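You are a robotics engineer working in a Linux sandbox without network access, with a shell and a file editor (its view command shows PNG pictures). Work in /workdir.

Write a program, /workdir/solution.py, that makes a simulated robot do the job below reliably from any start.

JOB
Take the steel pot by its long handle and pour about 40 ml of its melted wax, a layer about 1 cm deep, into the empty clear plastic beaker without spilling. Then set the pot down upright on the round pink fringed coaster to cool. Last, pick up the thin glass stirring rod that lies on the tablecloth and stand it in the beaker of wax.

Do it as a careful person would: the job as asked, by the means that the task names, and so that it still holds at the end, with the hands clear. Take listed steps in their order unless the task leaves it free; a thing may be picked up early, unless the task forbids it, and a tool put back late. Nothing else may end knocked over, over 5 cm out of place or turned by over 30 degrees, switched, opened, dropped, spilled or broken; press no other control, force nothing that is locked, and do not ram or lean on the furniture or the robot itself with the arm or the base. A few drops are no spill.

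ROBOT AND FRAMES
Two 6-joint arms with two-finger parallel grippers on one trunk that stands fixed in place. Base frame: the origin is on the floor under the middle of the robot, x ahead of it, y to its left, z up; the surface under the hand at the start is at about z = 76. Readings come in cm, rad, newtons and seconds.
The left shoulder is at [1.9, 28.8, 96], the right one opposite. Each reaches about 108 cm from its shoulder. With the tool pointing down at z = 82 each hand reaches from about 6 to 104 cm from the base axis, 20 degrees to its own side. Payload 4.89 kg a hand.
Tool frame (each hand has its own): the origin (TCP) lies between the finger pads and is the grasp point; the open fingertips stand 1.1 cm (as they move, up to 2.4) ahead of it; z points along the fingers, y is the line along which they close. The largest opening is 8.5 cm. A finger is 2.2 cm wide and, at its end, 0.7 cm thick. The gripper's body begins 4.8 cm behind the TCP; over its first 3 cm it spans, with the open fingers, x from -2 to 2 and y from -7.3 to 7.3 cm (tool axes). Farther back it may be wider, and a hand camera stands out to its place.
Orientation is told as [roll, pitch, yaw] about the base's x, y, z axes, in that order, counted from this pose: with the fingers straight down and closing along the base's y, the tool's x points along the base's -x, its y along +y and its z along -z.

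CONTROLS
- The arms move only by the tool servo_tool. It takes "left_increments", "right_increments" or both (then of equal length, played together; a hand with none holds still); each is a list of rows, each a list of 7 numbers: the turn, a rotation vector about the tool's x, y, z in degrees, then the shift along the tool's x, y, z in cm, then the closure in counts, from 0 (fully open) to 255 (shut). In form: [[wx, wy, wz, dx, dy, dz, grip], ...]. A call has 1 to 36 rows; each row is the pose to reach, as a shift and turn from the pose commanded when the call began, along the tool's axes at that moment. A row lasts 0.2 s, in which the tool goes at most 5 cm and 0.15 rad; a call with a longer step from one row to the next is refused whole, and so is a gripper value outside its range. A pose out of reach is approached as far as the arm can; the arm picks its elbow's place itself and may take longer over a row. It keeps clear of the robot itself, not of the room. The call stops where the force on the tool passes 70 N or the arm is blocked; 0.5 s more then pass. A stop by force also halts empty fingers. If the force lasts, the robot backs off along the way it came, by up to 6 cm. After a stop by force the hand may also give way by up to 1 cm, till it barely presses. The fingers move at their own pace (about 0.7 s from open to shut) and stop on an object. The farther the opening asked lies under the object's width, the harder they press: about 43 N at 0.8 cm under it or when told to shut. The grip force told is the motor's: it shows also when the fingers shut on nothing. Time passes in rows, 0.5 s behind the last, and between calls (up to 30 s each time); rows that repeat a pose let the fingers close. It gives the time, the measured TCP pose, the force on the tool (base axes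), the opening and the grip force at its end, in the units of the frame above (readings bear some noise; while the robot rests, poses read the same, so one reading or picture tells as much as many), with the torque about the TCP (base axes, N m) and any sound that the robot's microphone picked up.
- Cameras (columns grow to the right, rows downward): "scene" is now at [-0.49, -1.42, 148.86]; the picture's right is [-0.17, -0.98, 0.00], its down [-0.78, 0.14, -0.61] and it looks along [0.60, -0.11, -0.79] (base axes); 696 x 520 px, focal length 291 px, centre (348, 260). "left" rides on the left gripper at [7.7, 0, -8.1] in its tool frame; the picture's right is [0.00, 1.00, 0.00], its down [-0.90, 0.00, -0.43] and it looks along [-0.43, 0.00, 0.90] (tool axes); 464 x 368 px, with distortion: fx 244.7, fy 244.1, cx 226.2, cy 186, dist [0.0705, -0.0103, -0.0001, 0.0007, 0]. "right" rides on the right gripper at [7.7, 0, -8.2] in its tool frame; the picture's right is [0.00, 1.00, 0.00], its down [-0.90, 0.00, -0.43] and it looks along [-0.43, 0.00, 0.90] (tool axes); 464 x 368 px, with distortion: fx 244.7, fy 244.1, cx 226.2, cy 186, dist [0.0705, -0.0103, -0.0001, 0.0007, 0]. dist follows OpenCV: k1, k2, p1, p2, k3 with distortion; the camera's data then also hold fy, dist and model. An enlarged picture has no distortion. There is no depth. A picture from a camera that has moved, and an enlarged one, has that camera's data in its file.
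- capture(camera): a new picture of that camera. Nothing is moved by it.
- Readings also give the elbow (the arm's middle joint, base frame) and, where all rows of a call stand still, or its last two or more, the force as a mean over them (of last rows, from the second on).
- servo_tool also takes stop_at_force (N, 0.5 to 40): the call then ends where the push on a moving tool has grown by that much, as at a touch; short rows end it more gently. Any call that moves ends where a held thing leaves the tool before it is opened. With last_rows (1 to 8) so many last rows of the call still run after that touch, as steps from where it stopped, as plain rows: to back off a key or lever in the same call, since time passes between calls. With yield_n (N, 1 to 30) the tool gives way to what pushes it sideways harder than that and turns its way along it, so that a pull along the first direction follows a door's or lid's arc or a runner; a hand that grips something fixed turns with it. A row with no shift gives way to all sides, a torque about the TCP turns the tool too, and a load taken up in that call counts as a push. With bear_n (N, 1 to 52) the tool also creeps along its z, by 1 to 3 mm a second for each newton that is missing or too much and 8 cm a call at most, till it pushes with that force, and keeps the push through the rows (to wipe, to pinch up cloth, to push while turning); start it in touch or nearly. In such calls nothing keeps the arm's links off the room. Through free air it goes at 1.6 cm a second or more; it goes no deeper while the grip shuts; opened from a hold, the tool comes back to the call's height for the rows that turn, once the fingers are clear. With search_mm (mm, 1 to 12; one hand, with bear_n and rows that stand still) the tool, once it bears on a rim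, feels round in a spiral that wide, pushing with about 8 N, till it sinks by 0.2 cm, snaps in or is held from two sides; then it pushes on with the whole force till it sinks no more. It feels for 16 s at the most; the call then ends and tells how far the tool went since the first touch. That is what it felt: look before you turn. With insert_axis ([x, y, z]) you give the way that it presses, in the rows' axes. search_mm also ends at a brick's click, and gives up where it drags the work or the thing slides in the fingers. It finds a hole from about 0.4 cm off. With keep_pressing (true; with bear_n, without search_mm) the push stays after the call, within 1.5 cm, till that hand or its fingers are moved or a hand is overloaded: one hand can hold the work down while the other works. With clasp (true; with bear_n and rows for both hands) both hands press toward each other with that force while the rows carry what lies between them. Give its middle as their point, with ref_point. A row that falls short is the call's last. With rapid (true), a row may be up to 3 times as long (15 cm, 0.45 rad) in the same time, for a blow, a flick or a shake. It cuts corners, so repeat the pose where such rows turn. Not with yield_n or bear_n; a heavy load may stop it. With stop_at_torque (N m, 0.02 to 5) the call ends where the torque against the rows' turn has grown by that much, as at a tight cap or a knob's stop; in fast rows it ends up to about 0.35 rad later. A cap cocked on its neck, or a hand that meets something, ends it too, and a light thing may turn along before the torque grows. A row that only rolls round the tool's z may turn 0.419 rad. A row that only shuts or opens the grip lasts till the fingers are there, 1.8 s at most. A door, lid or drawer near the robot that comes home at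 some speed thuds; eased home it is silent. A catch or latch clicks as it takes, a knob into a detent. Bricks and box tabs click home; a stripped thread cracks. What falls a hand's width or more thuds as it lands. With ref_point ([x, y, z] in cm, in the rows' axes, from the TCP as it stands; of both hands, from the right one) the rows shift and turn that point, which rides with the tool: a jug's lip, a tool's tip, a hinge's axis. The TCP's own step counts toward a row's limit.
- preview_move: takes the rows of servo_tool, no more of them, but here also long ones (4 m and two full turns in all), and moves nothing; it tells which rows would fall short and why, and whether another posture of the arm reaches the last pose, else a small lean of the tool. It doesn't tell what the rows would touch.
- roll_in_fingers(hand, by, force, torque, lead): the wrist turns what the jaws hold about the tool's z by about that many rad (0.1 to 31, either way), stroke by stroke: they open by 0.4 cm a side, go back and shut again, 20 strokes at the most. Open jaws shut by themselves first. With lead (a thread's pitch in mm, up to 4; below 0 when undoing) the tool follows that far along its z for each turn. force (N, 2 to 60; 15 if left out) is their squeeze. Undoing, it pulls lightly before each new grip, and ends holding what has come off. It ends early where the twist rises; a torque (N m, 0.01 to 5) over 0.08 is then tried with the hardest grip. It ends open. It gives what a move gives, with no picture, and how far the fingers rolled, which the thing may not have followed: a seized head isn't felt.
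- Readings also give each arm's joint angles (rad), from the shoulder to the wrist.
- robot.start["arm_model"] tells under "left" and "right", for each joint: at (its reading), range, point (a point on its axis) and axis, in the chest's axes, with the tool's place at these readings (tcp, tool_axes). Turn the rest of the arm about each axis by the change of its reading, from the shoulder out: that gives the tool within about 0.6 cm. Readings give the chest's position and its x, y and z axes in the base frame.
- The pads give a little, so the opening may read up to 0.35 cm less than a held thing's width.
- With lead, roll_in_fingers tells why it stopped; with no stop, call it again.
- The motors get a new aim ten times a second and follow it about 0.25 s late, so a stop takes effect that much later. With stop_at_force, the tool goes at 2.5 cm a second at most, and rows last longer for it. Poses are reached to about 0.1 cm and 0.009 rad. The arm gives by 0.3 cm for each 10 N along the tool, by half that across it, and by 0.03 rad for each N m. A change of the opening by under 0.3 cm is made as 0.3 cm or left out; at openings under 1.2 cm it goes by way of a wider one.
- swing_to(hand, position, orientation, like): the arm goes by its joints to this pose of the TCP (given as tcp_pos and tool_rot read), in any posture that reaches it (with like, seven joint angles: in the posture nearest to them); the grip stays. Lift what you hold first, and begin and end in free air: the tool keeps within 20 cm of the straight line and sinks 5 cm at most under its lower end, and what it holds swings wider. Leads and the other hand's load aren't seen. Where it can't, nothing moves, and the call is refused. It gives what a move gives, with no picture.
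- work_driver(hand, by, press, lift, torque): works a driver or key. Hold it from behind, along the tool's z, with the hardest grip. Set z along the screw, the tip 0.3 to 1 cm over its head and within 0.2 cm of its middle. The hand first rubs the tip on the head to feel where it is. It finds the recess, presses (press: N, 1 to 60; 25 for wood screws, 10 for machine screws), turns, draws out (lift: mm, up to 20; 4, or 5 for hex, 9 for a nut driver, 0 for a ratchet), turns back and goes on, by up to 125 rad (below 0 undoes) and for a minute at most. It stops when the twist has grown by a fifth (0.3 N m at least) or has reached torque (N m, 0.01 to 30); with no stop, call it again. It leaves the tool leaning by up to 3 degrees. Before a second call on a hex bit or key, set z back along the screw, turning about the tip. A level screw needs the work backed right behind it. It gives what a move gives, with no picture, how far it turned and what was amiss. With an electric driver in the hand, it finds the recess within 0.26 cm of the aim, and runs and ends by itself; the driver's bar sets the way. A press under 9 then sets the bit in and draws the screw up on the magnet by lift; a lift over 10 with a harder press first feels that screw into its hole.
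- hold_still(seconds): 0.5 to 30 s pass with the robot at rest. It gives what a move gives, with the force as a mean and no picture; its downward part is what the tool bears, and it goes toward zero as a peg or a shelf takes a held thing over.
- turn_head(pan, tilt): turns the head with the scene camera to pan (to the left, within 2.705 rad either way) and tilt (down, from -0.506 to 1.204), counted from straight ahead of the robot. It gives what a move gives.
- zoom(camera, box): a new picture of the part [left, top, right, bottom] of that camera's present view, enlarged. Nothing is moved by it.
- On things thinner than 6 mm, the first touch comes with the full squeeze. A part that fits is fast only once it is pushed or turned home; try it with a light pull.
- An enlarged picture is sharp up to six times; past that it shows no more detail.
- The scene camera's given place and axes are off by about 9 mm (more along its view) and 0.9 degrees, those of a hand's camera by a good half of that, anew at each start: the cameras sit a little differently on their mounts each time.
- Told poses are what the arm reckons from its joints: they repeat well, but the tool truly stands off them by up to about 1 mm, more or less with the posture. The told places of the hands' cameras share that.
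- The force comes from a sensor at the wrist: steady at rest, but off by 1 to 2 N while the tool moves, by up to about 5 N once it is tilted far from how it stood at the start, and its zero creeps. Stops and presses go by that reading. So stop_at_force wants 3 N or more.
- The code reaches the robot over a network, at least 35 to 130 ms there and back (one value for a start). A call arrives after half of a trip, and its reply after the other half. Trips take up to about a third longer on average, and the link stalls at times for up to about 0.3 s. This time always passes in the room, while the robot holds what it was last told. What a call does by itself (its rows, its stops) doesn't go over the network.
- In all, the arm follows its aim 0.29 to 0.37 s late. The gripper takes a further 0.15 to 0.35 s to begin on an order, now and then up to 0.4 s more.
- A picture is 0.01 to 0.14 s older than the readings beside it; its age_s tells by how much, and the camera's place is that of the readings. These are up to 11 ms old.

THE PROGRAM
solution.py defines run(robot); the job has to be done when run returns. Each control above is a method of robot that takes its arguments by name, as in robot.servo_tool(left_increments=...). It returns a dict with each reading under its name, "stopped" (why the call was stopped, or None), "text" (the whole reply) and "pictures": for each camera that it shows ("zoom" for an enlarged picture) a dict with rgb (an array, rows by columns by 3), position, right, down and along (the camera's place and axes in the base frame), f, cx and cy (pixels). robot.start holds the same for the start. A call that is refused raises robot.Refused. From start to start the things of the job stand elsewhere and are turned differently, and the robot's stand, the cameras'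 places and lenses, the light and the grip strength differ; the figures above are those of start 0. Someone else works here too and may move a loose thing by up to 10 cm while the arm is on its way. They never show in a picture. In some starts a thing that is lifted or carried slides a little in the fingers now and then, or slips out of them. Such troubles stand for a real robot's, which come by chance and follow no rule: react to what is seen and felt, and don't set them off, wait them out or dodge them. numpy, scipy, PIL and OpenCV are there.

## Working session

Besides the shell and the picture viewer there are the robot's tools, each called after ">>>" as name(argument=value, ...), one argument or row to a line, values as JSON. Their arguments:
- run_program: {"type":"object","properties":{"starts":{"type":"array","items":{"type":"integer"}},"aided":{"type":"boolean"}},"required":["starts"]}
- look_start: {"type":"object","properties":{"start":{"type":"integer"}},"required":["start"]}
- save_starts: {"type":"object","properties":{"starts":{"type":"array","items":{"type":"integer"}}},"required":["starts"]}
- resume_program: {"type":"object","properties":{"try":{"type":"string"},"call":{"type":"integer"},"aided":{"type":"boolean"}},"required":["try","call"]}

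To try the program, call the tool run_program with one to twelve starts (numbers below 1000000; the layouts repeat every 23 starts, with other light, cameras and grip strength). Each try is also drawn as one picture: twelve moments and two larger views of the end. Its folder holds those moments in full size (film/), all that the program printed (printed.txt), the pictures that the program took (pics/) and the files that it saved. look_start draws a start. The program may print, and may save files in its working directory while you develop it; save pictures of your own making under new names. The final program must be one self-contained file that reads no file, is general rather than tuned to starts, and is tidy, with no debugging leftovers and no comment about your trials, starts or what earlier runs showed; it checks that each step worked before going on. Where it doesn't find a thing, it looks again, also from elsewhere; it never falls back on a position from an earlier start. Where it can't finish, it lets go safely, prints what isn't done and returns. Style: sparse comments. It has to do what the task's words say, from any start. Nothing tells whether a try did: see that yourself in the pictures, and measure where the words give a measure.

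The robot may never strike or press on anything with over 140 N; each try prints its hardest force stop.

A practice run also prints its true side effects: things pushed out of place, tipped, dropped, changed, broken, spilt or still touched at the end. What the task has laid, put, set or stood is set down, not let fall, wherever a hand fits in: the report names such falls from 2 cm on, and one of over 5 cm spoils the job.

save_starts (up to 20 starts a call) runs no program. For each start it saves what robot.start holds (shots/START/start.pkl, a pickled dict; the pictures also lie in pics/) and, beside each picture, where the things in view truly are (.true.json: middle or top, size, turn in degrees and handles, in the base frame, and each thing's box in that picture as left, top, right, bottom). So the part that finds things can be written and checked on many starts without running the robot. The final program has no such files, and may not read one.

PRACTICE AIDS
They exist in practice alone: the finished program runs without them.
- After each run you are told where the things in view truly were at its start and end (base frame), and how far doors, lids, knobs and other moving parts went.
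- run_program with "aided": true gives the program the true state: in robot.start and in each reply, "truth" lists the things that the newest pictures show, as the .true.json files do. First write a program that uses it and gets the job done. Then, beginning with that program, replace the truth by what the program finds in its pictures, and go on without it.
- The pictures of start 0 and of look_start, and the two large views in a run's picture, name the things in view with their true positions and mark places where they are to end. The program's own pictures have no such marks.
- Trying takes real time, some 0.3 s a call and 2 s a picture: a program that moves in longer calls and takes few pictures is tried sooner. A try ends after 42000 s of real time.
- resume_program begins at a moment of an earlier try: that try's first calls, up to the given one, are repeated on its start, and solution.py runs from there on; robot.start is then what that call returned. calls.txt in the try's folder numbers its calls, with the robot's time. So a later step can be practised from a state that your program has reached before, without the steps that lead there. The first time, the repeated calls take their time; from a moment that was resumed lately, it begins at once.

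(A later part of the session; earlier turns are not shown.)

>>> run_program(
  starts=[103,106,107,111,112,113,114,118,120,110,108,101],
)

```text
start 103: the program ran to its end; ended at 334 s after 346 calls; force stops 0; side effects: none; picture: runs/032_start103/film.png
truly, at the start (base frame, cm): melting pot middle [78.2, 17.4, 86.4], turned -109.0 degrees; plastic beaker middle [76.8, -0.5, 81.6], turned -132.0 degrees; fringed coaster middle [37.7, 1.8, 76.2], turned -6.0 degrees; glass stirring rod middle [43.0, -18.0, 76.2], turned -90.0 degrees; wax beaker top [76.8, -0.5, 77.5], turned -132.0 degrees; power strip switch middle [61.9, 31.2, 79.0], turned to 12.0 degrees (shut -12.0, open 12.0); hot plate plug middle [70.0, 31.3, 79.0], turned -90.0 degrees; empty tealight tin middle [77.5, 35.6, 86.8], turned -93.0 degrees; hot plate cord middle [63.8, 25.7, 74.9]; power strip middle [66.3, 31.3, 77.4], turned -90.0 degrees; empty tealight tin middle [80.1, 34.5, 87.2], turned -80.0 degrees; empty tealight tin middle [75.0, 39.6, 85.5], turned -90.0 degrees; paper tissue middle [67.4, -15.2, 76.5], its own corners [[68.8, -10.4, 76.2], [68.4, -10.4, 76.2], [68.4, -10.4, 76.3], [68.8, -10.5, 76.4]], 28% lying open; paper tissue middle [68.1, -16.4, 76.7], its own corners [[68.5, -11.4, 76.6], [68.1, -11.4, 76.6], [68.1, -11.4, 76.7], [68.5, -11.5, 76.7]], 29% lying open; empty tealight tin middle [74.9, 42.8, 87.0], turned -107.0 degrees; paper tissue middle [67.3, -13.7, 76.2], its own corners [[69.5, -9.2, 76.0], [69.1, -9.1, 76.1], [69.0, -9.1, 76.1], [69.4, -9.3, 76.2]], 29% lying open
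truly, at the end (base frame, cm): melting pot middle [32.9, 1.6, 79.6], turned -84.0 degrees; plastic beaker middle [76.8, -0.5, 81.6], turned -132.0 degrees; fringed coaster middle [37.7, 1.8, 76.2], turned -6.0 degrees; glass stirring rod middle [78.0, 0.7, 84.2], turned -118.0 degrees; wax beaker top [76.8, -0.5, 77.5], turned -132.0 degrees; empty tealight tin middle [74.9, 42.8, 87.0], turned -107.0 degrees; power strip switch middle [61.9, 31.2, 79.0], turned to 12.0 degrees (shut -12.0, open 12.0); empty tealight tin middle [75.0, 39.6, 85.5], turned -90.0 degrees; empty tealight tin middle [77.5, 35.6, 86.8], turned -93.0 degrees; empty tealight tin middle [78.6, 40.2, 86.0], turned 172.0 degrees; hot plate plug middle [70.0, 31.3, 79.0], turned -90.0 degrees; empty tealight tin middle [80.1, 34.5, 87.2], turned -80.0 degrees; power strip middle [66.3, 31.3, 77.4], turned -90.0 degrees; empty tealight tin middle [82.1, 41.7, 87.3], turned -89.0 degrees; empty tealight tin middle [80.9, 43.1, 85.9], turned -103.0 degrees; empty tealight tin middle [82.9, 36.5, 87.8], turned -76.0 degrees
truly, parts that move: power strip switch turns from -12 (shut) to 12 (open) degrees: 12 at the start, 12 to 12 on the way, 12 at the end; heat dial turns from 0 (shut) to 180 (open) degrees: 0 at the start, 0 to 0 on the way, 0 at the end
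The beaker holds about 37 ml of wax, 1.1 cm deep.

start 106: the program ran to its end; ended at 331 s after 265 calls; force stops 0; side effects: none; picture: runs/032_start106/film.png
truly, at the start (base frame, cm): melting pot middle [83.2, 22.4, 86.4], turned -109.0 degrees; plastic beaker middle [81.8, 4.5, 81.6], turned -132.0 degrees; fringed coaster middle [63.6, 2.5, 76.2], turned 68.0 degrees; glass stirring rod middle [48.0, -13.0, 76.2], turned -90.0 degrees; wax beaker top [81.8, 4.5, 77.5], turned -132.0 degrees; power strip switch middle [66.9, 36.2, 79.0], turned to 12.0 degrees (shut -12.0, open 12.0); hot plate plug middle [75.0, 36.3, 79.0], turned -90.0 degrees; power strip middle [71.3, 36.3, 77.4], turned -90.0 degrees; empty tealight tin middle [82.5, 40.6, 86.8], turned -93.0 degrees; empty tealight tin middle [79.9, 47.8, 87.0], turned -107.0 degrees; empty tealight tin middle [80.0, 44.6, 85.5], turned -90.0 degrees; empty tealight tin middle [81.3, 40.2, 84.7], turned -74.0 degrees; empty tealight tin middle [80.3, 42.2, 84.0], turned -91.0 degrees; hot plate cord middle [68.8, 30.7, 74.9]; empty tealight tin middle [85.1, 39.5, 87.2], turned -80.0 degrees; empty tealight tin middle [83.6, 45.2, 86.0], turned 172.0 degrees
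truly, at the end (base frame, cm): melting pot middle [59.5, 4.1, 79.6], turned -113.0 degrees; plastic beaker middle [81.8, 4.5, 81.6], turned -132.0 degrees; fringed coaster middle [63.6, 2.5, 76.2], turned 68.0 degrees; glass stirring rod middle [83.0, 5.7, 84.2], turned 146.0 degrees; wax beaker top [81.8, 4.5, 77.5], turned -132.0 degrees; empty tealight tin middle [79.9, 47.8, 87.0], turned -107.0 degrees; power strip middle [71.3, 36.3, 77.4], turned -90.0 degrees; empty tealight tin middle [82.5, 40.6, 86.8], turned -93.0 degrees; hot plate plug middle [75.0, 36.3, 79.0], turned -90.0 degrees
truly, parts that move: power strip switch turns from -12 (shut) to 12 (open) degrees: 12 at the start, 12 to 12 on the way, 12 at the end; heat dial turns from 0 (shut) to 180 (open) degrees: 0 at the start, 0 to 0 on the way, 0 at the end
The beaker holds about 38 ml of wax, 1.2 cm deep.

start 107: the program ran to its end; ended at 330 s after 264 calls; force stops 0; side effects: none; picture: runs/032_start107/film.png
truly, at the start (base frame, cm): melting pot middle [88.2, 17.4, 86.4], turned -109.0 degrees; plastic beaker middle [86.8, -0.5, 81.6], turned -132.0 degrees; fringed coaster middle [59.7, 1.7, 76.2], turned 37.0 degrees; glass stirring rod middle [53.0, -18.0, 76.2], turned -90.0 degrees; wax beaker top [86.8, -0.5, 77.5], turned -132.0 degrees; power strip switch middle [71.9, 31.2, 79.0], turned to 12.0 degrees (shut -12.0, open 12.0)
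truly, at the end (base frame, cm): melting pot middle [55.3, 3.2, 79.6], turned -105.0 degrees; plastic beaker middle [86.8, -0.5, 81.6], turned -132.0 degrees; fringed coaster middle [59.7, 1.7, 76.2], turned 37.0 degrees; glass stirring rod middle [88.1, 0.6, 84.2], turned -171.0 degrees; wax beaker top [86.8, -0.5, 77.5], turned -132.0 degrees; power strip switch middle [71.9, 31.2, 79.0], turned to 12.0 degrees (shut -12.0, open 12.0)
truly, parts that move: power strip switch turns from -12 (shut) to 12 (open) degrees: 12 at the start, 12 to 12 on the way, 12 at the end; heat dial turns from 0 (shut) to 180 (open) degrees: 0 at the start, 0 to 0 on the way, 0 at the end
The beaker holds about 37 ml of wax, 1.1 cm deep.

start 111: the program ran to its end; ended at 357 s after 263 calls; force stops 0; side effects: none; picture: runs/032_start111/film.png
truly, at the start (base frame, cm): melting pot middle [83.2, 12.4, 86.4], turned -109.0 degrees; plastic beaker middle [81.8, -5.5, 81.6], turned -132.0 degrees; fringed coaster middle [48.0, -11.3, 76.2], turned -75.0 degrees; glass stirring rod middle [48.0, -23.0, 76.2], turned -90.0 degrees; wax beaker top [81.8, -5.5, 77.5], turned -132.0 degrees
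truly, at the end (base frame, cm): melting pot middle [44.0, -8.6, 79.6], turned -114.0 degrees; plastic beaker middle [81.8, -5.5, 81.6], turned -132.0 degrees; fringed coaster middle [48.0, -11.3, 76.2], turned -75.0 degrees; glass stirring rod middle [83.1, -4.4, 84.2], turned 107.0 degrees; wax beaker top [81.8, -5.5, 77.5], turned -132.0 degrees; empty tealight tin middle [79.9, 37.8, 87.0], turned -107.0 degrees; power strip switch middle [66.9, 26.2, 79.0], turned to 12.0 degrees (shut -12.0, open 12.0)
truly, parts that move: power strip switch turns from -12 (shut) to 12 (open) degrees: 12 at the start, 12 to 12 on the way, 12 at the end; heat dial turns from 0 (shut) to 180 (open) degrees: 0 at the start, 0 to 0 on the way, 0 at the end
The beaker holds about 37 ml of wax, 1.1 cm deep.

start 112: the program ran to its end; ended at 290 s after 232 calls; force stops 0; side effects: none; picture: runs/032_start112/film.png
truly, at the start (base frame, cm): melting pot middle [83.2, 17.4, 86.4], turned -109.0 degrees; plastic beaker middle [81.8, -0.5, 81.6], turned -132.0 degrees; fringed coaster middle [59.9, -4.3, 76.2], turned -131.0 degrees; glass stirring rod middle [48.0, -18.0, 76.2], turned -90.0 degrees; wax beaker top [81.8, -0.5, 77.5], turned -132.0 degrees; power strip switch middle [66.9, 31.2, 79.0], turned to 12.0 degrees (shut -12.0, open 12.0); hot plate plug middle [75.0, 31.3, 79.0], turned -90.0 degrees; paper tissue middle [73.1, -16.4, 76.7], its own corners [[73.5, -11.4, 76.6], [73.1, -11.4, 76.6], [73.1, -11.4, 76.7], [73.5, -11.5, 76.7]], 29% lying open; power strip middle [71.3, 31.3, 77.4], turned -90.0 degrees; paper tissue middle [72.4, -15.2, 76.5], its own corners [[73.8, -10.4, 76.2], [73.4, -10.4, 76.2], [73.4, -10.4,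 76.3], [73.8, -10.5, 76.4]], 28% lying open; hot plate cord middle [68.8, 25.7, 74.9]; paper tissue middle [72.3, -13.7, 76.2], its own corners [[74.5, -9.2, 76.0], [74.1, -9.1, 76.1], [74.0, -9.1, 76.1], [74.4, -9.3, 76.2]], 29% lying open; empty tealight tin middle [82.5, 35.6, 86.8], turned -93.0 degrees; empty tealight tin middle [81.3, 35.2, 84.7], turned -74.0 degrees; empty tealight tin middle [85.1, 34.5, 87.2], turned -80.0 degrees; empty tealight tin middle [79.9, 42.8, 87.0], turned -107.0 degrees
truly, at the end (base frame, cm): melting pot middle [55.5, -3.2, 79.6], turned -102.0 degrees; plastic beaker middle [81.8, -0.5, 81.6], turned -132.0 degrees; fringed coaster middle [59.9, -4.3, 76.2], turned -131.0 degrees; glass stirring rod middle [83.1, 0.7, 84.2], turned 145.0 degrees; wax beaker top [81.8, -0.5, 77.5], turned -132.0 degrees; power strip switch middle [66.9, 31.2, 79.0], turned to 12.0 degrees (shut -12.0, open 12.0); empty tealight tin middle [79.9, 42.8, 87.0], turned -107.0 degrees
truly, parts that move: power strip switch turns from -12 (shut) to 12 (open) degrees: 12 at the start, 12 to 12 on the way, 12 at the end; heat dial turns from 0 (shut) to 180 (open) degrees: 0 at the start, 0 to 0 on the way, 0 at the end
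The beaker holds about 40 ml of wax, 1.2 cm deep.

start 113: the program ran to its end; ended at 297 s after 228 calls; force stops 0; side effects: none; picture: runs/032_start113/film.png
truly, at the start (base frame, cm): melting pot middle [78.2, 17.4, 86.4], turned -109.0 degrees; plastic beaker middle [76.8, -0.5, 81.6], turned -132.0 degrees; fringed coaster middle [54.5, -4.8, 76.2], turned -19.0 degrees; glass stirring rod middle [43.0, -18.0, 76.2], turned -90.0 degrees; wax beaker top [76.8, -0.5, 77.5], turned -132.0 degrees; paper tissue middle [68.1, -16.4, 76.7], its own corners [[68.5, -11.4, 76.6], [68.1, -11.4, 76.6], [68.1, -11.4, 76.7], [68.5, -11.5, 76.7]], 29% lying open; wicked tealight tin middle [76.7, -23.1, 77.0], turned 4.0 degrees; paper tissue middle [67.4, -15.2, 76.5], its own corners [[68.8, -10.4, 76.2], [68.4, -10.4, 76.2], [68.4, -10.4, 76.3], [68.8, -10.5, 76.4]], 28% lying open; power strip switch middle [61.9, 31.2, 79.0], turned to 12.0 degrees (shut -12.0, open 12.0); paper tissue middle [67.3, -13.7, 76.2], its own corners [[69.5, -9.2, 76.0], [69.1, -9.1, 76.1], [69.0, -9.1, 76.1], [69.4, -9.3, 76.2]], 29% lying open; glass votive candle middle [83.9, -38.0, 78.6], turned -84.0 degrees; wicked tealight tin middle [80.6, -23.1, 77.0], turned 17.0 degrees; wicked tealight tin middle [79.8, -19.3, 77.1], turned -157.0 degrees; glass votive candle middle [83.1, -43.2, 78.6], turned -48.0 degrees; hot plate plug middle [70.0, 31.3, 79.0], turned -90.0 degrees; wick holder stick middle [84.7, -25.6, 77.3], turned -164.0 degrees
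truly, at the end (base frame, cm): melting pot middle [50.0, -3.8, 79.6], turned -101.0 degrees; plastic beaker middle [76.8, -0.5, 81.6], turned -132.0 degrees; fringed coaster middle [54.5, -4.8, 76.2], turned -19.0 degrees; glass stirring rod middle [78.1, 0.6, 84.2], turned 145.0 degrees; wax beaker top [76.8, -0.5, 77.5], turned -132.0 degrees; empty tealight tin middle [74.9, 42.8, 87.0], turned -107.0 degrees; power strip switch middle [61.9, 31.2, 79.0], turned to 12.0 degrees (shut -12.0, open 12.0); empty tealight tin middle [75.0, 39.6, 85.5], turned -90.0 degrees; empty tealight tin middle [77.5, 35.6, 86.8], turned -93.0 degrees; empty tealight tin middle [78.6, 40.2, 86.0], turned 172.0 degrees; hot plate plug middle [70.0, 31.3, 79.0], turned -90.0 degrees; empty tealight tin middle [80.1, 34.5, 87.2], turned -80.0 degrees; power strip middle [66.3, 31.3, 77.4], turned -90.0 degrees; empty tealight tin middle [82.1, 41.7, 87.3], turned -89.0 degrees; empty tealight tin middle [80.9, 43.1, 85.9], turned -103.0 degrees; empty tealight tin middle [82.9, 36.5, 87.8], turned -76.0 degrees
truly, parts that move: power strip switch turns from -12 (shut) to 12 (open) degrees: 12 at the start, 12 to 12 on the way, 12 at the end; heat dial turns from 0 (shut) to 180 (open) degrees: 0 at the start, 0 to 0 on the way, 0 at the end
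The beaker holds about 38 ml of wax, 1.1 cm deep.

start 114: the program ran to its end; ended at 320 s after 241 calls; force stops 0; side effects: none; picture: runs/032_start114/film.png
truly, at the start (base frame, cm): melting pot middle [83.2, 22.4, 86.4], turned -109.0 degrees; plastic beaker middle [81.8, 4.5, 81.6], turned -132.0 degrees; fringed coaster middle [64.0, 13.3, 76.2], turned -67.0 degrees; glass stirring rod middle [48.0, -13.0, 76.2], turned -90.0 degrees; wax beaker top [81.8, 4.5, 77.5], turned -132.0 degrees; power strip switch middle [66.9, 36.3, 79.0], turned to 12.0 degrees (shut -12.0, open 12.0); empty tealight tin middle [82.5, 40.6, 86.8], turned -93.0 degrees; empty tealight tin middle [81.3, 40.2, 84.7], turned -74.0 degrees; empty tealight tin middle [85.1, 39.5, 87.2], turned -80.0 degrees; hot plate plug middle [75.0, 36.3, 79.0], turned -90.0 degrees; empty tealight tin middle [80.3, 42.2, 84.0], turned -91.0 degrees; empty tealight tin middle [80.0, 44.6, 85.5], turned -90.0 degrees; empty tealight tin middle [79.9, 47.8, 87.0], turned -107.0 degrees; power strip middle [71.3, 36.3, 77.4], turned -90.0 degrees; empty tealight tin middle [87.9, 41.5, 87.8], turned -76.0 degrees; empty tealight tin middle [83.6, 45.2, 86.0], turned 172.0 degrees
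truly, at the end (base frame, cm): melting pot middle [59.8, 15.0, 79.6], turned -108.0 degrees; plastic beaker middle [81.8, 4.5, 81.6], turned -132.0 degrees; fringed coaster middle [64.0, 13.3, 76.2], turned -67.0 degrees; glass stirring rod middle [83.2, 5.5, 84.2], turned -171.0 degrees; wax beaker top [81.8, 4.5, 77.5], turned -132.0 degrees; empty tealight tin middle [79.9, 47.8, 87.0], turned -107.0 degrees; power strip middle [71.3, 36.3, 77.4], turned -90.0 degrees; empty tealight tin middle [82.5, 40.6, 86.8], turned -93.0 degrees; hot plate plug middle [75.0, 36.3, 79.0], turned -90.0 degrees
truly, parts that move: power strip switch turns from -12 (shut) to 12 (open) degrees: 12 at the start, 12 to 12 on the way, 12 at the end; heat dial turns from 0 (shut) to 180 (open) degrees: 0 at the start, 0 to 0 on the way, 0 at the end
The beaker holds about 39 ml of wax, 1.2 cm deep.

start 118: the program ran to its end; ended at 363 s after 289 calls; force stops 0; side effects: none; picture: runs/032_start118/film.png
truly, at the start (base frame, cm): melting pot middle [78.2, 22.4, 86.4], turned -109.0 degrees; plastic beaker middle [76.8, 4.5, 81.6], turned -132.0 degrees; fringed coaster middle [42.8, 15.2, 76.2], turned -174.0 degrees; glass stirring rod middle [43.0, -13.0, 76.2], turned -90.0 degrees; wax beaker top [76.8, 4.5, 77.5], turned -132.0 degrees; paper tissue middle [68.1, -11.4, 76.7], its own corners [[68.5, -6.4, 76.6], [68.1, -6.4, 76.6], [68.1, -6.4, 76.7], [68.5, -6.5, 76.7]], 29% lying open; paper tissue middle [67.4, -10.2, 76.5], its own corners [[68.8, -5.4, 76.2], [68.4, -5.4, 76.2], [68.4, -5.4, 76.3], [68.8, -5.5, 76.4]], 28% lying open; power strip switch middle [61.9, 36.2, 79.0], turned to 12.0 degrees (shut -12.0, open 12.0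); paper tissue middle [67.3, -8.7, 76.2], its own corners [[69.5, -4.2, 76.0], [69.1, -4.1, 76.1], [69.0, -4.1, 76.1], [69.4, -4.3, 76.2]], 29% lying open; empty tealight tin middle [77.5, 40.6, 86.8], turned -93.0 degrees; empty tealight tin middle [74.9, 47.8, 87.0], turned -107.0 degrees; empty tealight tin middle [76.3, 40.2, 84.7], turned -74.0 degrees; empty tealight tin middle [80.1, 39.5, 87.2], turned -80.0 degrees; empty tealight tin middle [75.0, 44.6, 85.5], turned -90.0 degrees; empty tealight tin middle [75.3, 42.2, 84.0], turned -91.0 degrees; hot plate plug middle [70.0, 36.3, 79.0], turned -90.0 degrees
truly, at the end (base frame, cm): melting pot middle [38.4, 16.6, 79.6], turned -104.0 degrees; plastic beaker middle [76.8, 4.5, 81.6], turned -132.0 degrees; fringed coaster middle [42.8, 15.2, 76.2], turned -174.0 degrees; glass stirring rod middle [78.0, 5.7, 84.2], turned 145.0 degrees; wax beaker top [76.8, 4.5, 77.5], turned -132.0 degrees; power strip switch middle [61.9, 36.2, 79.0], turned to 12.0 degrees (shut -12.0, open 12.0); empty tealight tin middle [74.9, 47.8, 87.0], turned -107.0 degrees; empty tealight tin middle [77.5, 40.6, 86.8], turned -93.0 degrees; hot plate plug middle [70.0, 36.3, 79.0], turned -90.0 degrees; power strip middle [66.3, 36.3, 77.4], turned -90.0 degrees; empty tealight tin middle [80.1, 39.5, 87.2], turned -80.0 degrees; empty tealight tin middle [78.6, 45.2, 86.0], turned 172.0 degrees; empty tealight tin middle [82.9, 41.5, 87.8], turned -76.0 degrees; empty tealight tin middle [82.1, 46.7, 87.3], turned -89.0 degrees; empty tealight tin middle [80.9, 48.1, 85.9], turned -103.0 degrees; hot plate cord middle [63.8, 30.7, 74.9]
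truly, parts that move: power strip switch turns from -12 (shut) to 12 (open) degrees: 12 at the start, 12 to 12 on the way, 12 at the end; heat dial turns from 0 (shut) to 180 (open) degrees: 0 at the start, 0 to 0 on the way, 0 at the end
The beaker holds about 0 ml of wax, 0.0 cm deep.
The beaker holds about 40 ml of wax, 1.2 cm deep.

start 120: the program ran to its end; ended at 314 s after 237 calls; force stops 0; side effects: none; picture: runs/032_start120/film.png
truly, at the start (base frame, cm): melting pot middle [83.2, 17.4, 86.4], turned -109.0 degrees; plastic beaker middle [81.8, -0.5, 81.6], turned -132.0 degrees; fringed coaster middle [53.6, -10.4, 76.2], turned -6.0 degrees; glass stirring rod middle [48.0, -18.0, 76.2], turned -90.0 degrees; wax beaker top [81.8, -0.5, 77.5], turned -132.0 degrees; power strip switch middle [66.9, 31.2, 79.0], turned to 12.0 degrees (shut -12.0, open 12.0); empty tealight tin middle [82.5, 35.6, 86.8], turned -93.0 degrees; empty tealight tin middle [81.3, 35.2, 84.7], turned -74.0 degrees; empty tealight tin middle [79.9, 42.8, 87.0], turned -107.0 degrees; empty tealight tin middle [80.0, 39.6, 85.5], turned -90.0 degrees; empty tealight tin middle [85.1, 34.5, 87.2], turned -80.0 degrees; hot plate plug middle [75.0, 31.3, 79.0], turned -90.0 degrees; empty tealight tin middle [80.3, 37.2, 84.0], turned -91.0 degrees; power strip middle [71.3, 31.3, 77.4], turned -90.0 degrees; empty tealight tin middle [83.6, 40.2, 86.0], turned 172.0 degrees; empty tealight tin middle [87.9, 36.5, 87.8], turned -76.0 degrees
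truly, at the end (base frame, cm): melting pot middle [49.1, -8.4, 79.6], turned -103.0 degrees; plastic beaker middle [81.8, -0.5, 81.6], turned -132.0 degrees; fringed coaster middle [53.6, -10.4, 76.2], turned -6.0 degrees; glass stirring rod middle [83.0, 0.7, 84.2], turned 146.0 degrees; wax beaker top [81.8, -0.5, 77.5], turned -132.0 degrees; power strip switch middle [66.9, 31.2, 79.0], turned to 12.0 degrees (shut -12.0, open 12.0); empty tealight tin middle [79.9, 42.8, 87.0], turned -107.0 degrees
truly, parts that move: power strip switch turns from -12 (shut) to 12 (open) degrees: 12 at the start, 12 to 12 on the way, 12 at the end; heat dial turns from 0 (shut) to 180 (open) degrees: 0 at the start, 0 to 0 on the way, 0 at the end
The beaker holds about 42 ml of wax, 1.3 cm deep.

start 110: the program ran to its end; ended at 311 s after 241 calls; force stops 0; side effects: none; picture: runs/032_start110/film.png
truly, at the start (base frame, cm): melting pot middle [83.2, 17.4, 86.4], turned -109.0 degrees; plastic beaker middle [81.8, -0.5, 81.6], turned -132.0 degrees; fringed coaster middle [53.2, 7.2, 76.2], turned 149.0 degrees; glass stirring rod middle [48.0, -18.0, 76.2], turned -90.0 degrees; wax beaker top [81.8, -0.5, 77.5], turned -132.0 degrees; power strip switch middle [66.9, 31.2, 79.0], turned to 12.0 degrees (shut -12.0, open 12.0); hot plate plug middle [75.0, 31.3, 79.0], turned -90.0 degrees; hot plate cord middle [68.8, 25.7, 74.9]; power strip middle [71.3, 31.3, 77.4], turned -90.0 degrees
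truly, at the end (base frame, cm): melting pot middle [49.0, 8.5, 79.6], turned -104.0 degrees; plastic beaker middle [81.8, -0.5, 81.6], turned -132.0 degrees; fringed coaster middle [53.2, 7.2, 76.2], turned 149.0 degrees; glass stirring rod middle [83.1, 0.5, 84.2], turned -171.0 degrees; wax beaker top [81.8, -0.5, 77.5], turned -132.0 degrees; power strip switch middle [66.9, 31.2, 79.0], turned to 12.0 degrees (shut -12.0, open 12.0); empty tealight tin middle [79.9, 42.8, 87.0], turned -107.0 degrees; empty tealight tin middle [80.0, 39.6, 85.5], turned -90.0 degrees
truly, parts that move: power strip switch turns from -12 (shut) to 12 (open) degrees: 12 at the start, 12 to 12 on the way, 12 at the end; heat dial turns from 0 (shut) to 180 (open) degrees: 0 at the start, 0 to 0 on the way, 0 at the end
The beaker holds about 43 ml of wax, 1.3 cm deep.

start 108: the program ran to its end; ended at 314 s after 246 calls; force stops 0; side effects: none; picture: runs/032_start108/film.png
truly, at the start (base frame, cm): melting pot middle [78.2, 17.4, 86.4], turned -109.0 degrees; plastic beaker middle [76.8, -0.5, 81.6], turned -132.0 degrees; fringed coaster middle [50.1, -6.5, 76.2], turned -4.0 degrees; glass stirring rod middle [43.0, -18.0, 76.2], turned -90.0 degrees; wax beaker top [76.8, -0.5, 77.5], turned -132.0 degrees; power strip switch middle [61.9, 31.2, 79.0], turned to 12.0 degrees (shut -12.0, open 12.0); empty tealight tin middle [77.5, 35.6, 86.8], turned -93.0 degrees; empty tealight tin middle [80.1, 34.5, 87.2], turned -80.0 degrees; empty tealight tin middle [76.3, 35.2, 84.7], turned -74.0 degrees; hot plate plug middle [70.0, 31.3, 79.0], turned -90.0 degrees; empty tealight tin middle [75.3, 37.2, 84.0], turned -91.0 degrees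; empty tealight tin middle [75.0, 39.6, 85.5], turned -90.0 degrees; empty tealight tin middle [74.9, 42.8, 87.0], turned -107.0 degrees; power strip middle [66.3, 31.3, 77.4], turned -90.0 degrees; empty tealight tin middle [82.9, 36.5, 87.8], turned -76.0 degrees; hot plate cord middle [63.8, 25.7, 74.9]
truly, at the end (base frame, cm): melting pot middle [45.7, -4.4, 79.6], turned -105.0 degrees; plastic beaker middle [76.8, -0.5, 81.6], turned -132.0 degrees; fringed coaster middle [50.1, -6.5, 76.2], turned -4.0 degrees; glass stirring rod middle [78.1, 0.6, 84.2], turned 145.0 degrees; wax beaker top [76.8, -0.5, 77.5], turned -132.0 degrees; empty tealight tin middle [74.9, 42.8, 87.0], turned -107.0 degrees; power strip switch middle [61.9, 31.2, 79.0], turned to 12.0 degrees (shut -12.0, open 12.0); empty tealight tin middle [75.0, 39.6, 85.5], turned -90.0 degrees; empty tealight tin middle [77.5, 35.6, 86.8], turned -93.0 degrees; empty tealight tin middle [78.6, 40.2, 86.0], turned 172.0 degrees; hot plate plug middle [70.0, 31.3, 79.0], turned -90.0 degrees; empty tealight tin middle [80.1, 34.5, 87.2], turned -80.0 degrees; power strip middle [66.3, 31.3, 77.4], turned -90.0 degrees; empty tealight tin middle [82.1, 41.7, 87.3], turned -89.0 degrees; empty tealight tin middle [80.9, 43.1, 85.9], turned -103.0 degrees; empty tealight tin middle [82.9, 36.5, 87.8], turned -76.0 degrees
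truly, parts that move: power strip switch turns from -12 (shut) to 12 (open) degrees: 12 at the start, 12 to 12 on the way, 12 at the end; heat dial turns from 0 (shut) to 180 (open) degrees: 0 at the start, 0 to 0 on the way, 0 at the end
The beaker holds about 42 ml of wax, 1.3 cm deep.

start 101: the program ran to its end; ended at 421 s after 377 calls; force stops 0; side effects: none; picture: runs/032_start101/film.png
truly, at the start (base frame, cm): melting pot middle [78.2, 12.4, 86.4], turned -109.0 degrees; plastic beaker middle [76.8, -5.5, 81.6], turned -132.0 degrees; fringed coaster middle [57.3, -1.4, 76.2], turned 87.0 degrees; glass stirring rod middle [43.0, -23.0, 76.2], turned -90.0 degrees; wax beaker top [76.8, -5.5, 77.5], turned -132.0 degrees; power strip switch middle [61.9, 26.2, 79.0], turned to 12.0 degrees (shut -12.0, open 12.0); hot plate plug middle [70.0, 26.3, 79.0], turned -90.0 degrees; empty tealight tin middle [77.5, 30.6, 86.8], turned -93.0 degrees; power strip middle [66.3, 26.3, 77.4], turned -90.0 degrees; empty tealight tin middle [80.1, 29.5, 87.2], turned -80.0 degrees; hot plate cord middle [63.8, 20.7, 74.9]; empty tealight tin middle [75.0, 34.6, 85.5], turned -90.0 degrees; empty tealight tin middle [74.9, 37.8, 87.0], turned -107.0 degrees; empty tealight tin middle [82.9, 31.5, 87.8], turned -76.0 degrees; empty tealight tin middle [78.6, 35.2, 86.0], turned 172.0 degrees; heat dial middle [78.6, 4.9, 78.2], turned to 0.0 degrees (shut 0.0, open 180.0)
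truly, at the end (base frame, cm): melting pot middle [53.0, 0.0, 79.6], turned -104.0 degrees; plastic beaker middle [76.8, -5.5, 81.6], turned -132.0 degrees; fringed coaster middle [57.3, -1.4, 76.2], turned 87.0 degrees; glass stirring rod middle [34.8, -32.6, 76.2], turned -91.0 degrees; wax beaker top [76.8, -5.5, 77.5], turned -132.0 degrees; empty tealight tin middle [74.9, 37.8, 87.0], turned -107.0 degrees; empty tealight tin middle [75.0, 34.6, 85.5], turned -90.0 degrees; power strip switch middle [61.9, 26.2, 79.0], turned to 12.0 degrees (shut -12.0, open 12.0); empty tealight tin middle [77.5, 30.6, 86.8], turned -93.0 degrees; empty tealight tin middle [78.6, 35.2, 86.0], turned 172.0 degrees; empty tealight tin middle [80.1, 29.5, 87.2], turned -80.0 degrees; empty tealight tin middle [80.9, 38.1, 85.9], turned -103.0 degrees; empty tealight tin middle [82.1, 36.7, 87.3], turned -89.0 degrees; hot plate plug middle [70.0, 26.3, 79.0], turned -90.0 degrees; power strip middle [66.3, 26.3, 77.4], turned -90.0 degrees
truly, parts that move: power strip switch turns from -12 (shut) to 12 (open) degrees: 12 at the start, 12 to 12 on the way, 12 at the end; heat dial turns from 0 (shut) to 180 (open) degrees: 0 at the start, 0 to 0 on the way, 0 at the end
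The beaker holds about 40 ml of wax, 1.2 cm deep.
Trouble: the right arm did not reach far enough.
Trouble: the right arm did not reach far enough.
Trouble: the right arm did not reach far enough.
Trouble: the right arm did not reach far enough.
Trouble: the right arm did not reach far enough.
Trouble: the right arm did not reach far enough.
Trouble: the right arm did not reach far enough.
Not done: stand the rod in the beaker, see that the pot is still on the coaster. Stopped because it failed time and again.
```

View /workdir/runs/032_start101/film.png

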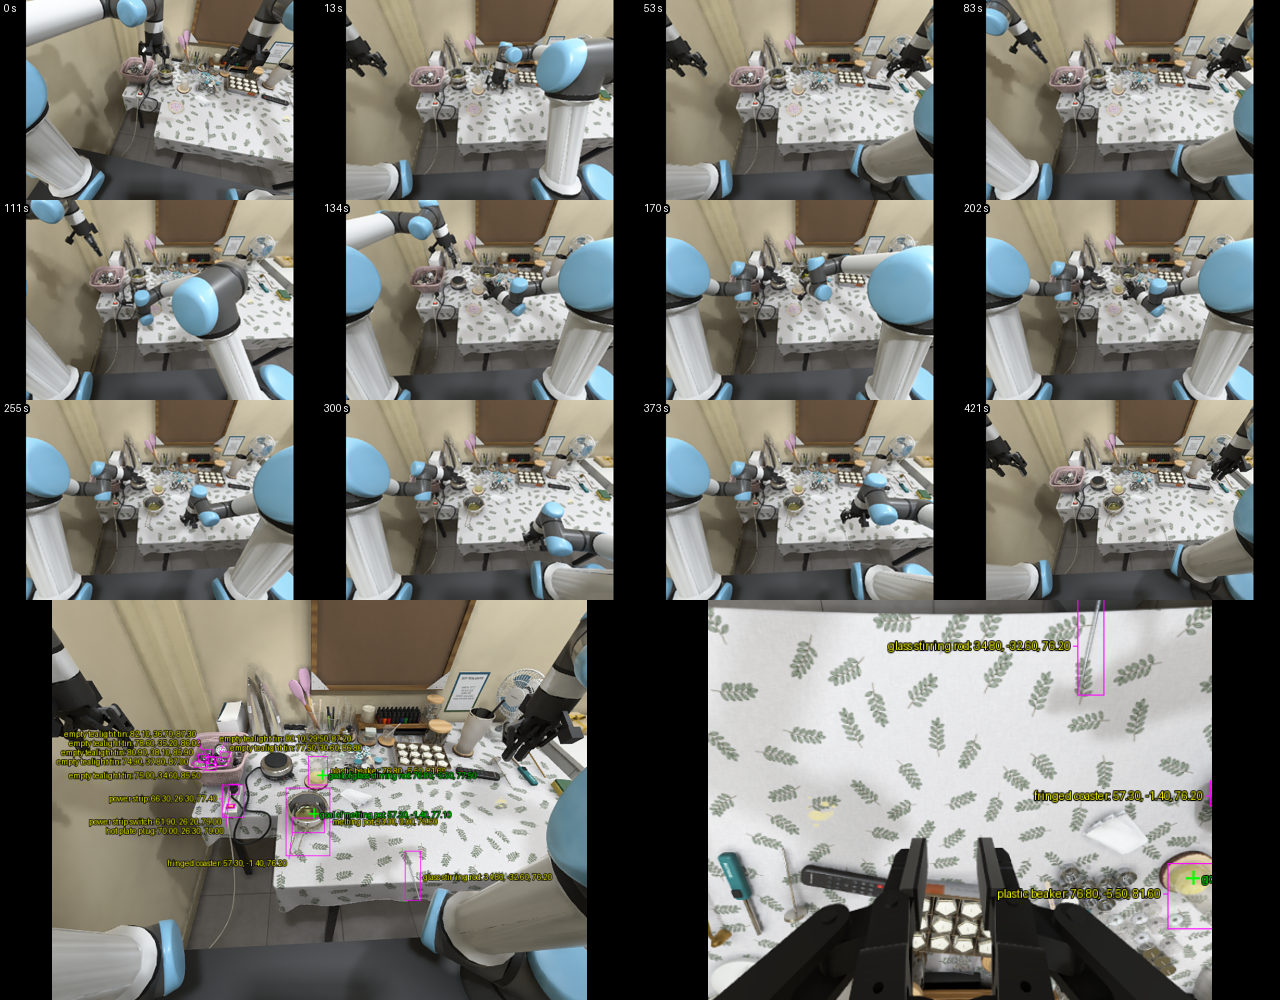

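```bash
cd /workdir && ls runs/032_start101 && sed -n 175,262p runs/032_start101/calls.txt | cut -c1-260
```

```text
calls.txt
film
film.png
pics
printed.txt
solution.py
175 215.5 s preview_move
176 217.4 s servo_tool
177 219.1 s servo_tool
178 222.5 s servo_tool
179 222.6 s preview_move
180 225.3 s servo_tool
181 228.3 s servo_tool
182 229.8 s servo_tool
183 230.8 s servo_tool
184 232.9 s servo_tool
185 236.8 s swing_to
186 238.9 s servo_tool
187 239.1 s zoom
188 239.2 s zoom
189 240.1 s zoom
190 240.2 s zoom
191 242.6 s servo_tool
192 243.8 s servo_tool
193 243.9 s zoom
194 244.0 s zoom
195 247.5 s servo_tool
196 247.6 s zoom
197 247.7 s zoom
198 248.0 s preview_move
199 248.3 s preview_move
200 248.4 s preview_move
201 248.4 s preview_move
202 248.5 s preview_move
203 250.1 s servo_tool
204 250.2 s zoom
205 250.3 s zoom
206 252.0 s servo_tool
207 252.1 s zoom
208 252.2 s zoom
209 253.7 s servo_tool
210 255.4 s servo_tool
211 258.0 s servo_tool
212 259.3 s servo_tool
213 260.7 s servo_tool
214 262.8 s servo_tool
215 265.0 s servo_tool
216 266.5 s servo_tool
217 266.6 s zoom
218 266.7 s zoom
219 269.1 s servo_tool
220 269.2 s zoom
221 269.3 s zoom
222 269.5 s preview_move
223 269.6 s preview_move
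224 269.8 s preview_move
225 269.9 s preview_move
226 270.0 s preview_move
227 271.7 s servo_tool
228 271.8 s zoom
229 271.9 s zoom
230 273.6 s servo_tool
231 273.7 s zoom
232 273.8 s zoom
233 275.3 s servo_tool
234 277.0 s servo_tool
235 279.7 s servo_tool
236 281.2 s servo_tool
237 282.3 s servo_tool
238 283.3 s servo_tool
239 285.4 s servo_tool
240 286.6 s servo_tool
241 288.9 s servo_tool
242 290.2 s servo_tool
243 292.4 s servo_tool
244 293.9 s servo_tool
245 295.5 s servo_tool
246 295.6 s zoom
247 295.7 s zoom
248 297.4 s servo_tool
249 297.5 s zoom
250 297.6 s zoom
251 299.5 s servo_tool
252 300.4 s servo_tool
253 301.4 s servo_tool
254 302.7 s servo_tool
255 304.9 s servo_tool
256 305.0 s zoom
257 305.1 s zoom
258 307.6 s servo_tool
259 309.1 s servo_tool
260 309.2 s zoom
261 309.4 s zoom
262 311.1 s servo_tool
```

```bash
cd /workdir && cat src/3_rig.py && cat dev/wrap.py
```

```text
# ---------------------------------------------------------------- the robot

class Rig:
    """The robot's controls, in poses and views."""

    def __init__(self, robot):
        self.robot, self.state = robot, robot.start
        self.grip = {"left": OPEN, "right": OPEN}
        self.fix = {camera: np.zeros(6) for camera in ("left", "right", "scene")}
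        self.wide = {camera: self.view(robot.start, camera) for camera in self.fix}
        self.mount = {hand: inv(self.tool(hand)) @ self.wide[hand].told for hand in self.grip}

    def tool(self, hand):
        axes = Rotation.from_euler("xyz", self.state[hand + "_tool_rot"]).as_matrix()
        return frame(self.state[hand + "_tcp_pos"], axes) @ DOWN

    def width(self, hand):
        return self.state[hand + "_grip_width"]

    def view(self, reply, camera):
        start, hidden, pictures = self.robot.start, [], reply["pictures"]
        chest = frame(start["chest position"], np.transpose(start["chest axes"]))
        for hand in self.grip:
            hidden += [place(self.tool(hand), block) for block in hand_blocks(self.width(hand))]
            hidden += arm_blocks(start["arm_model"][hand], chest, self.state[hand + "_joint angles"], self.tool(hand))
        return View(pictures["zoom" if "zoom" in pictures else camera], camera, self.fix[camera], hidden)

    def look(self, camera):
        return self.view(self.robot.capture(camera=camera), camera)

    def zoom(self, camera, point, radius):
        """An enlarged picture that takes in a ball about the point."""
        wide = self.wide[camera]
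        if camera != "scene":
            wide.told = self.tool(camera) @ self.mount[camera]
        wide.correct(self.fix[camera])
        pixels = wide.project(point + radius * np.r_[np.eye(3), -np.eye(3)])
        half = np.clip((np.ptp(pixels, axis=0) / wide.size).max(), 1 / 6, 1) * wide.size / 2
        middle = np.clip((pixels.min(0) + pixels.max(0)) / 2, half, wide.size - half)
        box = [int(round(v)) for v in np.r_[middle - half, middle + half]]
        return self.view(self.robot.zoom(camera=camera, box=box), camera)

    def rows(self, hand, poses, base=None):
        back = inv(self.tool(hand) if base is None else base)
        return [np.r_[rotation_of(step), step[:3, 3], self.grip[hand]].tolist() for step in back @ np.array(poses)]

    def follow(self, hand, poses, base=None, **options):
        """Goes through the poses, one a row. Returns whether it came to the last."""
        for i in range(0, len(poses), 36):
            rows = self.rows(hand, poses[i:i + 36], poses[i - 1] if i else base)
            self.state = self.robot.servo_tool(**{hand + "_increments": rows}, **options)
            if self.state["stopped"]:
                return False
        miss = inv(poses[-1]) @ self.tool(hand)
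        return norm(miss[:3, 3]) < 1.0 and norm(rotation_of(miss)) < 3

    def try_move(self, hand, pose, step=4.0, **options):
        return self.follow(hand, line(self.tool(hand), pose, step), **options)

    def move(self, hand, pose, step=4.0):
        for _ in range(2):
            if self.try_move(hand, pose, step):
                return
            if self.state["stopped"] and "left the tool" not in self.state["stopped"]:
                break
        raise self.shortfall(hand)

    def shortfall(self, hand):
        if self.state["stopped"]:
            return Unfinished(f"the {hand} arm met something ({self.state['stopped']})")
        return OutOfReach(f"the {hand} arm did not reach far enough")

    def travel(self, hand, pose, height, exact=True):
        """Moves by way of a safe height."""
        now = self.tool(hand)
        if norm(now - pose) < 0.5:
            return
        stops = [at_height(now, height)] if now[2, 3] < height - 1 else []
        stops += [at_height(pose, height)] if pose[2, 3] < height - 1 else []
        for stop in stops + [pose]:
            if exact:
                self.move(hand, stop)
            else:
                self.try_move(hand, stop)

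    def reaches(self, hand, poses):
        reply = self.robot.preview_move(**{hand + "_increments": self.rows(hand, poses)})
        return "fall short" not in reply["text"]

    def has_room(self, hand, poses):
        """Whether the poses are in reach, with some room to spare from the robot's own body."""
        return self.reaches(hand, poses + [shift(-2, 0, 0) @ pose for pose in poses[::-1]])

    def set_grip(self, hand, counts):
        self.grip[hand] = counts
        self.state = self.robot.servo_tool(**{hand + "_increments": [[0, 0, 0, 0, 0, 0, counts]]})

    def grip_along(self, hand, pose, width):
        """Opens or shuts the fingers little by little on the way to the pose."""
        now, start = self.tool(hand), self.grip[hand]
        self.grip[hand] = closure(width)
        way, spin = pose[:3, 3] - now[:3, 3], rotation_of(inv(now) @ pose)
        shares = np.linspace(0.1, 1, 10)
        rows = self.rows(hand, [frame(share * way) @ now @ offset(np.r_[share * spin, 0, 0, 0]) for share in shares])
        for row, share in zip(rows, shares):
            row[6] = round(start + share * (self.grip[hand] - start))
        self.state = self.robot.servo_tool(**{hand + "_increments": rows + rows[-1:] * 3})

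    def pinch(self, hand, least, most):
        """Shuts the fingers in one go. Returns whether they hold something of this width firmly."""
        self.set_grip(hand, SHUT)
        if self.state[hand + "_grasp_force"] < 12:
            self.set_grip(hand, closure(1.7))
            self.set_grip(hand, SHUT)
        return least < self.width(hand) < most

    def turn_head(self, pan, tilt):
        self.state = self.robot.turn_head(pan=pan, tilt=tilt)
        self.wide["scene"] = self.look("scene")

    def rest(self, seconds):
        self.state = self.robot.hold_still(seconds=seconds)

    def aimed(self, hand, target, distance, yaw, slant):
        """The tool pose whose camera looks at the target, `slant` from straight down."""
        tool = turn(Z, yaw) @ turn(Y, np.degrees(np.arccos(self.mount[hand][2, 2])) - slant) @ DOWN
        return frame(target - place(tool @ self.mount[hand], distance * Z)) @ tool

    def wrist_over(self):
        """Whether the right wrist is in the posture that suits a level tool."""
        return self.state["right_joint angles"][5] < 0

    def turn_wrist(self, pose, over):
        """Swings the right arm to the pose if its wrist has to change posture."""
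        like = np.array(self.state["right_joint angles"])
        if self.wrist_over() != over:
            like[4:] = np.array([like[1] + like[3], 0, 0]) + np.radians([-90, -90, -90] if over else [0, 90, 0])
            angles = Rotation.from_matrix((pose @ DOWN)[:3, :3]).as_euler("xyz")
            self.state = self.robot.swing_to(hand="right", position=pose[:3, 3].tolist(), orientation=angles.tolist(),
                                             like=like.tolist())




# ======== dev wrapper
import pickle, time, traceback
SKIP_POUR=@SKIP@; OVERRIDE=@OVER@
LOG=[]; FINDS=[]; TAG=['start']; TRUTH={}; JOB=[None]; WAS=set()
NAMES={'pot':'melting pot','beaker':'plastic beaker','coaster':'fringed coaster','rod':'glass stirring rod'}
DEV=[None]; SHOWN=[]
def P(*a):
    DEV[0]=DEV[0] or open('dev.txt','w'); t=f"[{JOB[0].rig.state['time_s']:.0f}]" if JOB[0] else ''
    print(t,*a,file=DEV[0],flush=True)
    if any(k in str(a) for k in ('MOVED','BAD')) and len(SHOWN)<5: print(t,*a); SHOWN.append(1)
_view=Rig.view
def view(self, reply, camera):
    v=_view(self,reply,camera)
    pic=reply['pictures']['zoom' if 'zoom' in reply['pictures'] else camera]
    tr={t['name']:t for t in reply.get('truth',[]) if t['name'] in NAMES.values()}
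    for n,t in tr.items():
        o=TRUTH.get(n); j=JOB[0]
        if o and norm(np.array(o['centre'])-t['centre'])>0.25 and not(j and (j.carried and NAMES[j.carried]==n or n in WAS)): P('  MOVED',n,o['centre'],'->',t['centre'],o['yaw'],t['yaw'],t['tilt'],'at',TAG[0],'tcp',self.tool('right')[:3,3].round(0))
    TRUTH.update(tr); WAS.difference_update(tr); WAS.update([NAMES[JOB[0].carried]] if JOB[0] and JOB[0].carried else []); v.index=len(LOG)
    pic=dict(pic); pic['rgb']=cv2.imencode('.png',pic['rgb'])[1]
    LOG.append(dict(tag=TAG[0],camera=camera,pic=pic,hidden=v.hidden,truth=dict(TRUTH),fresh=list(tr),t=self.state['time_s'],tools={h:self.tool(h) for h in ('left','right')},width={h:self.width(h) for h in ('left','right')}))
    return v
Rig.view=view
def true(name):
    t=TRUTH.get(NAMES[name])
    if t is None: return None
    if name=='pot': return frame([*t['centre'][:2],t['foot_top_z'][0]])@turn(Z,t['yaw']+90)@shift(5,0,0)
    if name=='beaker': return frame([*t['centre'][:2],t['foot_top_z'][0]])
    if name=='coaster': return frame([*t['centre'][:2],76.4])
    return frame([*t['centre'][:2],76.25])@turn(Z,t['yaw']+90)
def r1(x,k=1): return np.round(x,k).tolist()
def wrap_finder(name):
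    f,least=FINDERS[name]
    def g(views,box,table,floor):
        t0=time.process_time(); pose,score=f(views,box,table,floor); T=true(name); msg=''
        FINDS.append(dict(kind=name,views=[v.index for v in views],hidden=[[h.astype(np.float32) for h in v.hidden] for v in views],box=box,true=T,pose=pose,score=score,tag=TAG[0]))
        if T is not None:
            e=pose[:3,3]-T[:3,3]; a=heading((inv(T)@pose)[:3,0]); a=(a+90)%180-90 if name=='rod' else a
            bad=norm(e)>(2 if box==WORK_AREA else 1) or abs(a)>5 or score<=least
            hiddenc=TAG[0]=='search' and gap(np.array([box[0]+box[1],box[2]+box[3],0])/2,T[:3,3])>20 and score<=least or name=='coaster' and JOB[0].carried is None and gap(JOB[0].point('pot'),T[:3,3])<3
            msg=f'err {r1(e)} {a:.1f}'+(' (under pot)' if hiddenc else ' BAD' if bad else '')
        P(' find',name,f'{score:.3f}',msg or r1(pose[:3,3]),f'{time.process_time()-t0:.1f}s' if time.process_time()-t0>5 else '')
        if OVERRIDE and T is not None and bad and not hiddenc: return T,1.0
        return pose,score
    FINDERS[name]=(g,least)
for n in list(FINDERS): wrap_finder(n)
def wrap_fit(fn,name):
    f=globals()[fn]
    def g(views,*a):
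        guess=a[0]@a[1] if len(a)>1 else a[0]
        pose,score=f(views,*a); j=JOB[0]; t=TRUTH.get(NAMES[name]); msg=''
        FINDS.append(dict(kind=fn,views=[v.index for v in views],args=a,pose=pose,score=score,true=t,tag=TAG[0]))
        c=place(pose,np.array([-5,0,3.25])) if name=='pot' else pose[:3,3]
        if t: msg=f"err {r1(c-t['centre'])} tilt {tilt_of(pose) if name=='pot' else np.degrees(np.arccos(pose[2,0])):.1f}/{t['tilt']}"
        if fn=='fit_held_pot':
            d=inv(POT_HANDLE)@HANDLE_GRASPS[0]@inv(j.rig.tool('right'))@pose@POT_HANDLE; msg+=f' slide {r1(rotation_of(d))} {r1(d[:3,3],2)}'
        if fn=='fit_held_rod':
            d=inv(guess@shift(5,0,0))@pose@shift(5,0,0); msg+=f' change {r1(rotation_of(d))} {r1(d[:3,3],2)}'
        P(' ',fn,f'{score:.2f}',msg,'w',j.rig.width('right'))
        return pose,score
    globals()[fn]=g
wrap_fit('fit_held_pot','pot'); wrap_fit('fit_held_rod','rod'); wrap_fit('find_standing_rod','rod')
_rd=Job.read_depth
def read_depth(self):
    n=len(LOG); om=outline_match; got=[]
    def spy(*a):
        r=om(*a); got.append(r[0]); return r
    globals()['outline_match']=spy
    try: ok=_rd(self)
    finally: globals()['outline_match']=om
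    FINDS.append(dict(kind='depth',views=[n],beaker=self.at['beaker'],depth=self.depth,tag=TAG[0])); P(f"  depth {self.depth:.2f} at {tilt_of(self.at['pot']):.1f} match {got[0]:.2f}",'' if ok else 'BAD'); return ok
Job.read_depth=read_depth
_fl=fit_lying_rod
def fit_lying_rod(views,g):
    pose,score=_fl(views,g); T=true('rod')
    if T is not None: P('  fit rod',f'{score:.2f}',r1(pose[:3,3]-T[:3,3]),r1((heading((inv(T)@pose)[:3,0])+90)%180-90))
    FINDS.append(dict(kind='rodfit',views=[v.index for v in views],guess=g,true=T,pose=pose,score=score,tag=TAG[0]))
    return pose,score
_fe=find_front_edge
def find_front_edge(*a):
    r=_fe(*a); P('edge',r1(r[0][:3,3],2),r1(heading(r[0][:3,0])),r1(r[1],2)); LOG.append(dict(tag='edge',edge=r[0])); return r
_cal=calibrate
def calibrate(*a):
    r=_cal(*a); P('cal',r and ({k:r1(v,2) for k,v in r[0].items()},round(r[1],2)))
    if r: LOG.append(dict(tag='fix',fix=r[0],table=r[1]))
    return r
def wrap_method(n):
    f=getattr(Job,n)
    def g(self,*a,**k):
        JOB[0]=self; old=TAG[0]; TAG[0]=n; P(n)
        try:
            r=f(self,*a,**k)
            if r is not None and n!='rod_grasp': P(n,'->',r)
            return r
        finally: TAG[0]=old
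    setattr(Job,n,g)
if SKIP_POUR:
    def pour(self):
        self.carry(self.pouring(0), 0.8); self.tilt_pot(0,24,2); self.track(); self.read_depth(); self.tilt_pot(24,0,3)
        self.carry(at_height(self.at["pot"], self.carrying_height()), 1.2); self.depth=1.2
    Job.pour=pour
if SKIP_POUR==2:
    Job.pour_wax=Job.set_pot_on_coaster=Job.pot_on_coaster=lambda self: True
for n in ('get_ready','search','draw_rod_to_edge','grip_rod_end','let_go_of_rod','make_room','stand_back','take_pot','put_pot_back','put_rod_back','bring_pot_to_beaker','pour','pour_wax','standing_place','release_pot','set_pot_on_coaster','pot_on_coaster','take_rod','bring_rod_to_beaker','lower_rod','rod_in_beaker','finish'):
    if hasattr(Job,n): wrap_method(n)
_carry=Job.carry
def carry(self,*a,**k):
    WAS.add(NAMES[self.carried]); return _carry(self,*a,**k)
Job.carry=carry
_follow=Rig.follow
def follow(self,hand,poses,base=None,**o):
    ok=_follow(self,hand,poses,base,**o)
    if not ok: P('  !',hand,str(self.state['stopped'])[:75],'miss',r1(self.tool(hand)[:3,3]-poses[-1][:3,3],2),r1(norm(rotation_of(inv(poses[-1])@self.tool(hand)))),'at',r1(self.tool(hand)[:3,3],2),'F',self.state[hand+'_wrist_force'])
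    return ok
Rig.follow=follow
_sg=Rig.set_grip
def set_grip(self,hand,c):
    _sg(self,hand,c); P('  grip',c,'w',self.width(hand),'gf',self.state[hand+'_grasp_force'],'tcp',r1(self.tool(hand)[:3,3],2),'F',self.state[hand+'_wrist_force'])
Rig.set_grip=set_grip
_run=run
def run(robot):
    t0=time.time()
    try: _run(robot)
    finally:
        print('depth',round(JOB[0].depth,2),'tilt',round(JOB[0].last_tilt,1))
        P('wall',round(time.time()-t0),'cpu',round(time.process_time()),{k:(v['centre'],v['yaw'],v['tilt']) for k,v in TRUTH.items()})
        pickle.dump(LOG,open('log.pkl','wb')); pickle.dump(FINDS,open('finds.pkl','wb'))
```

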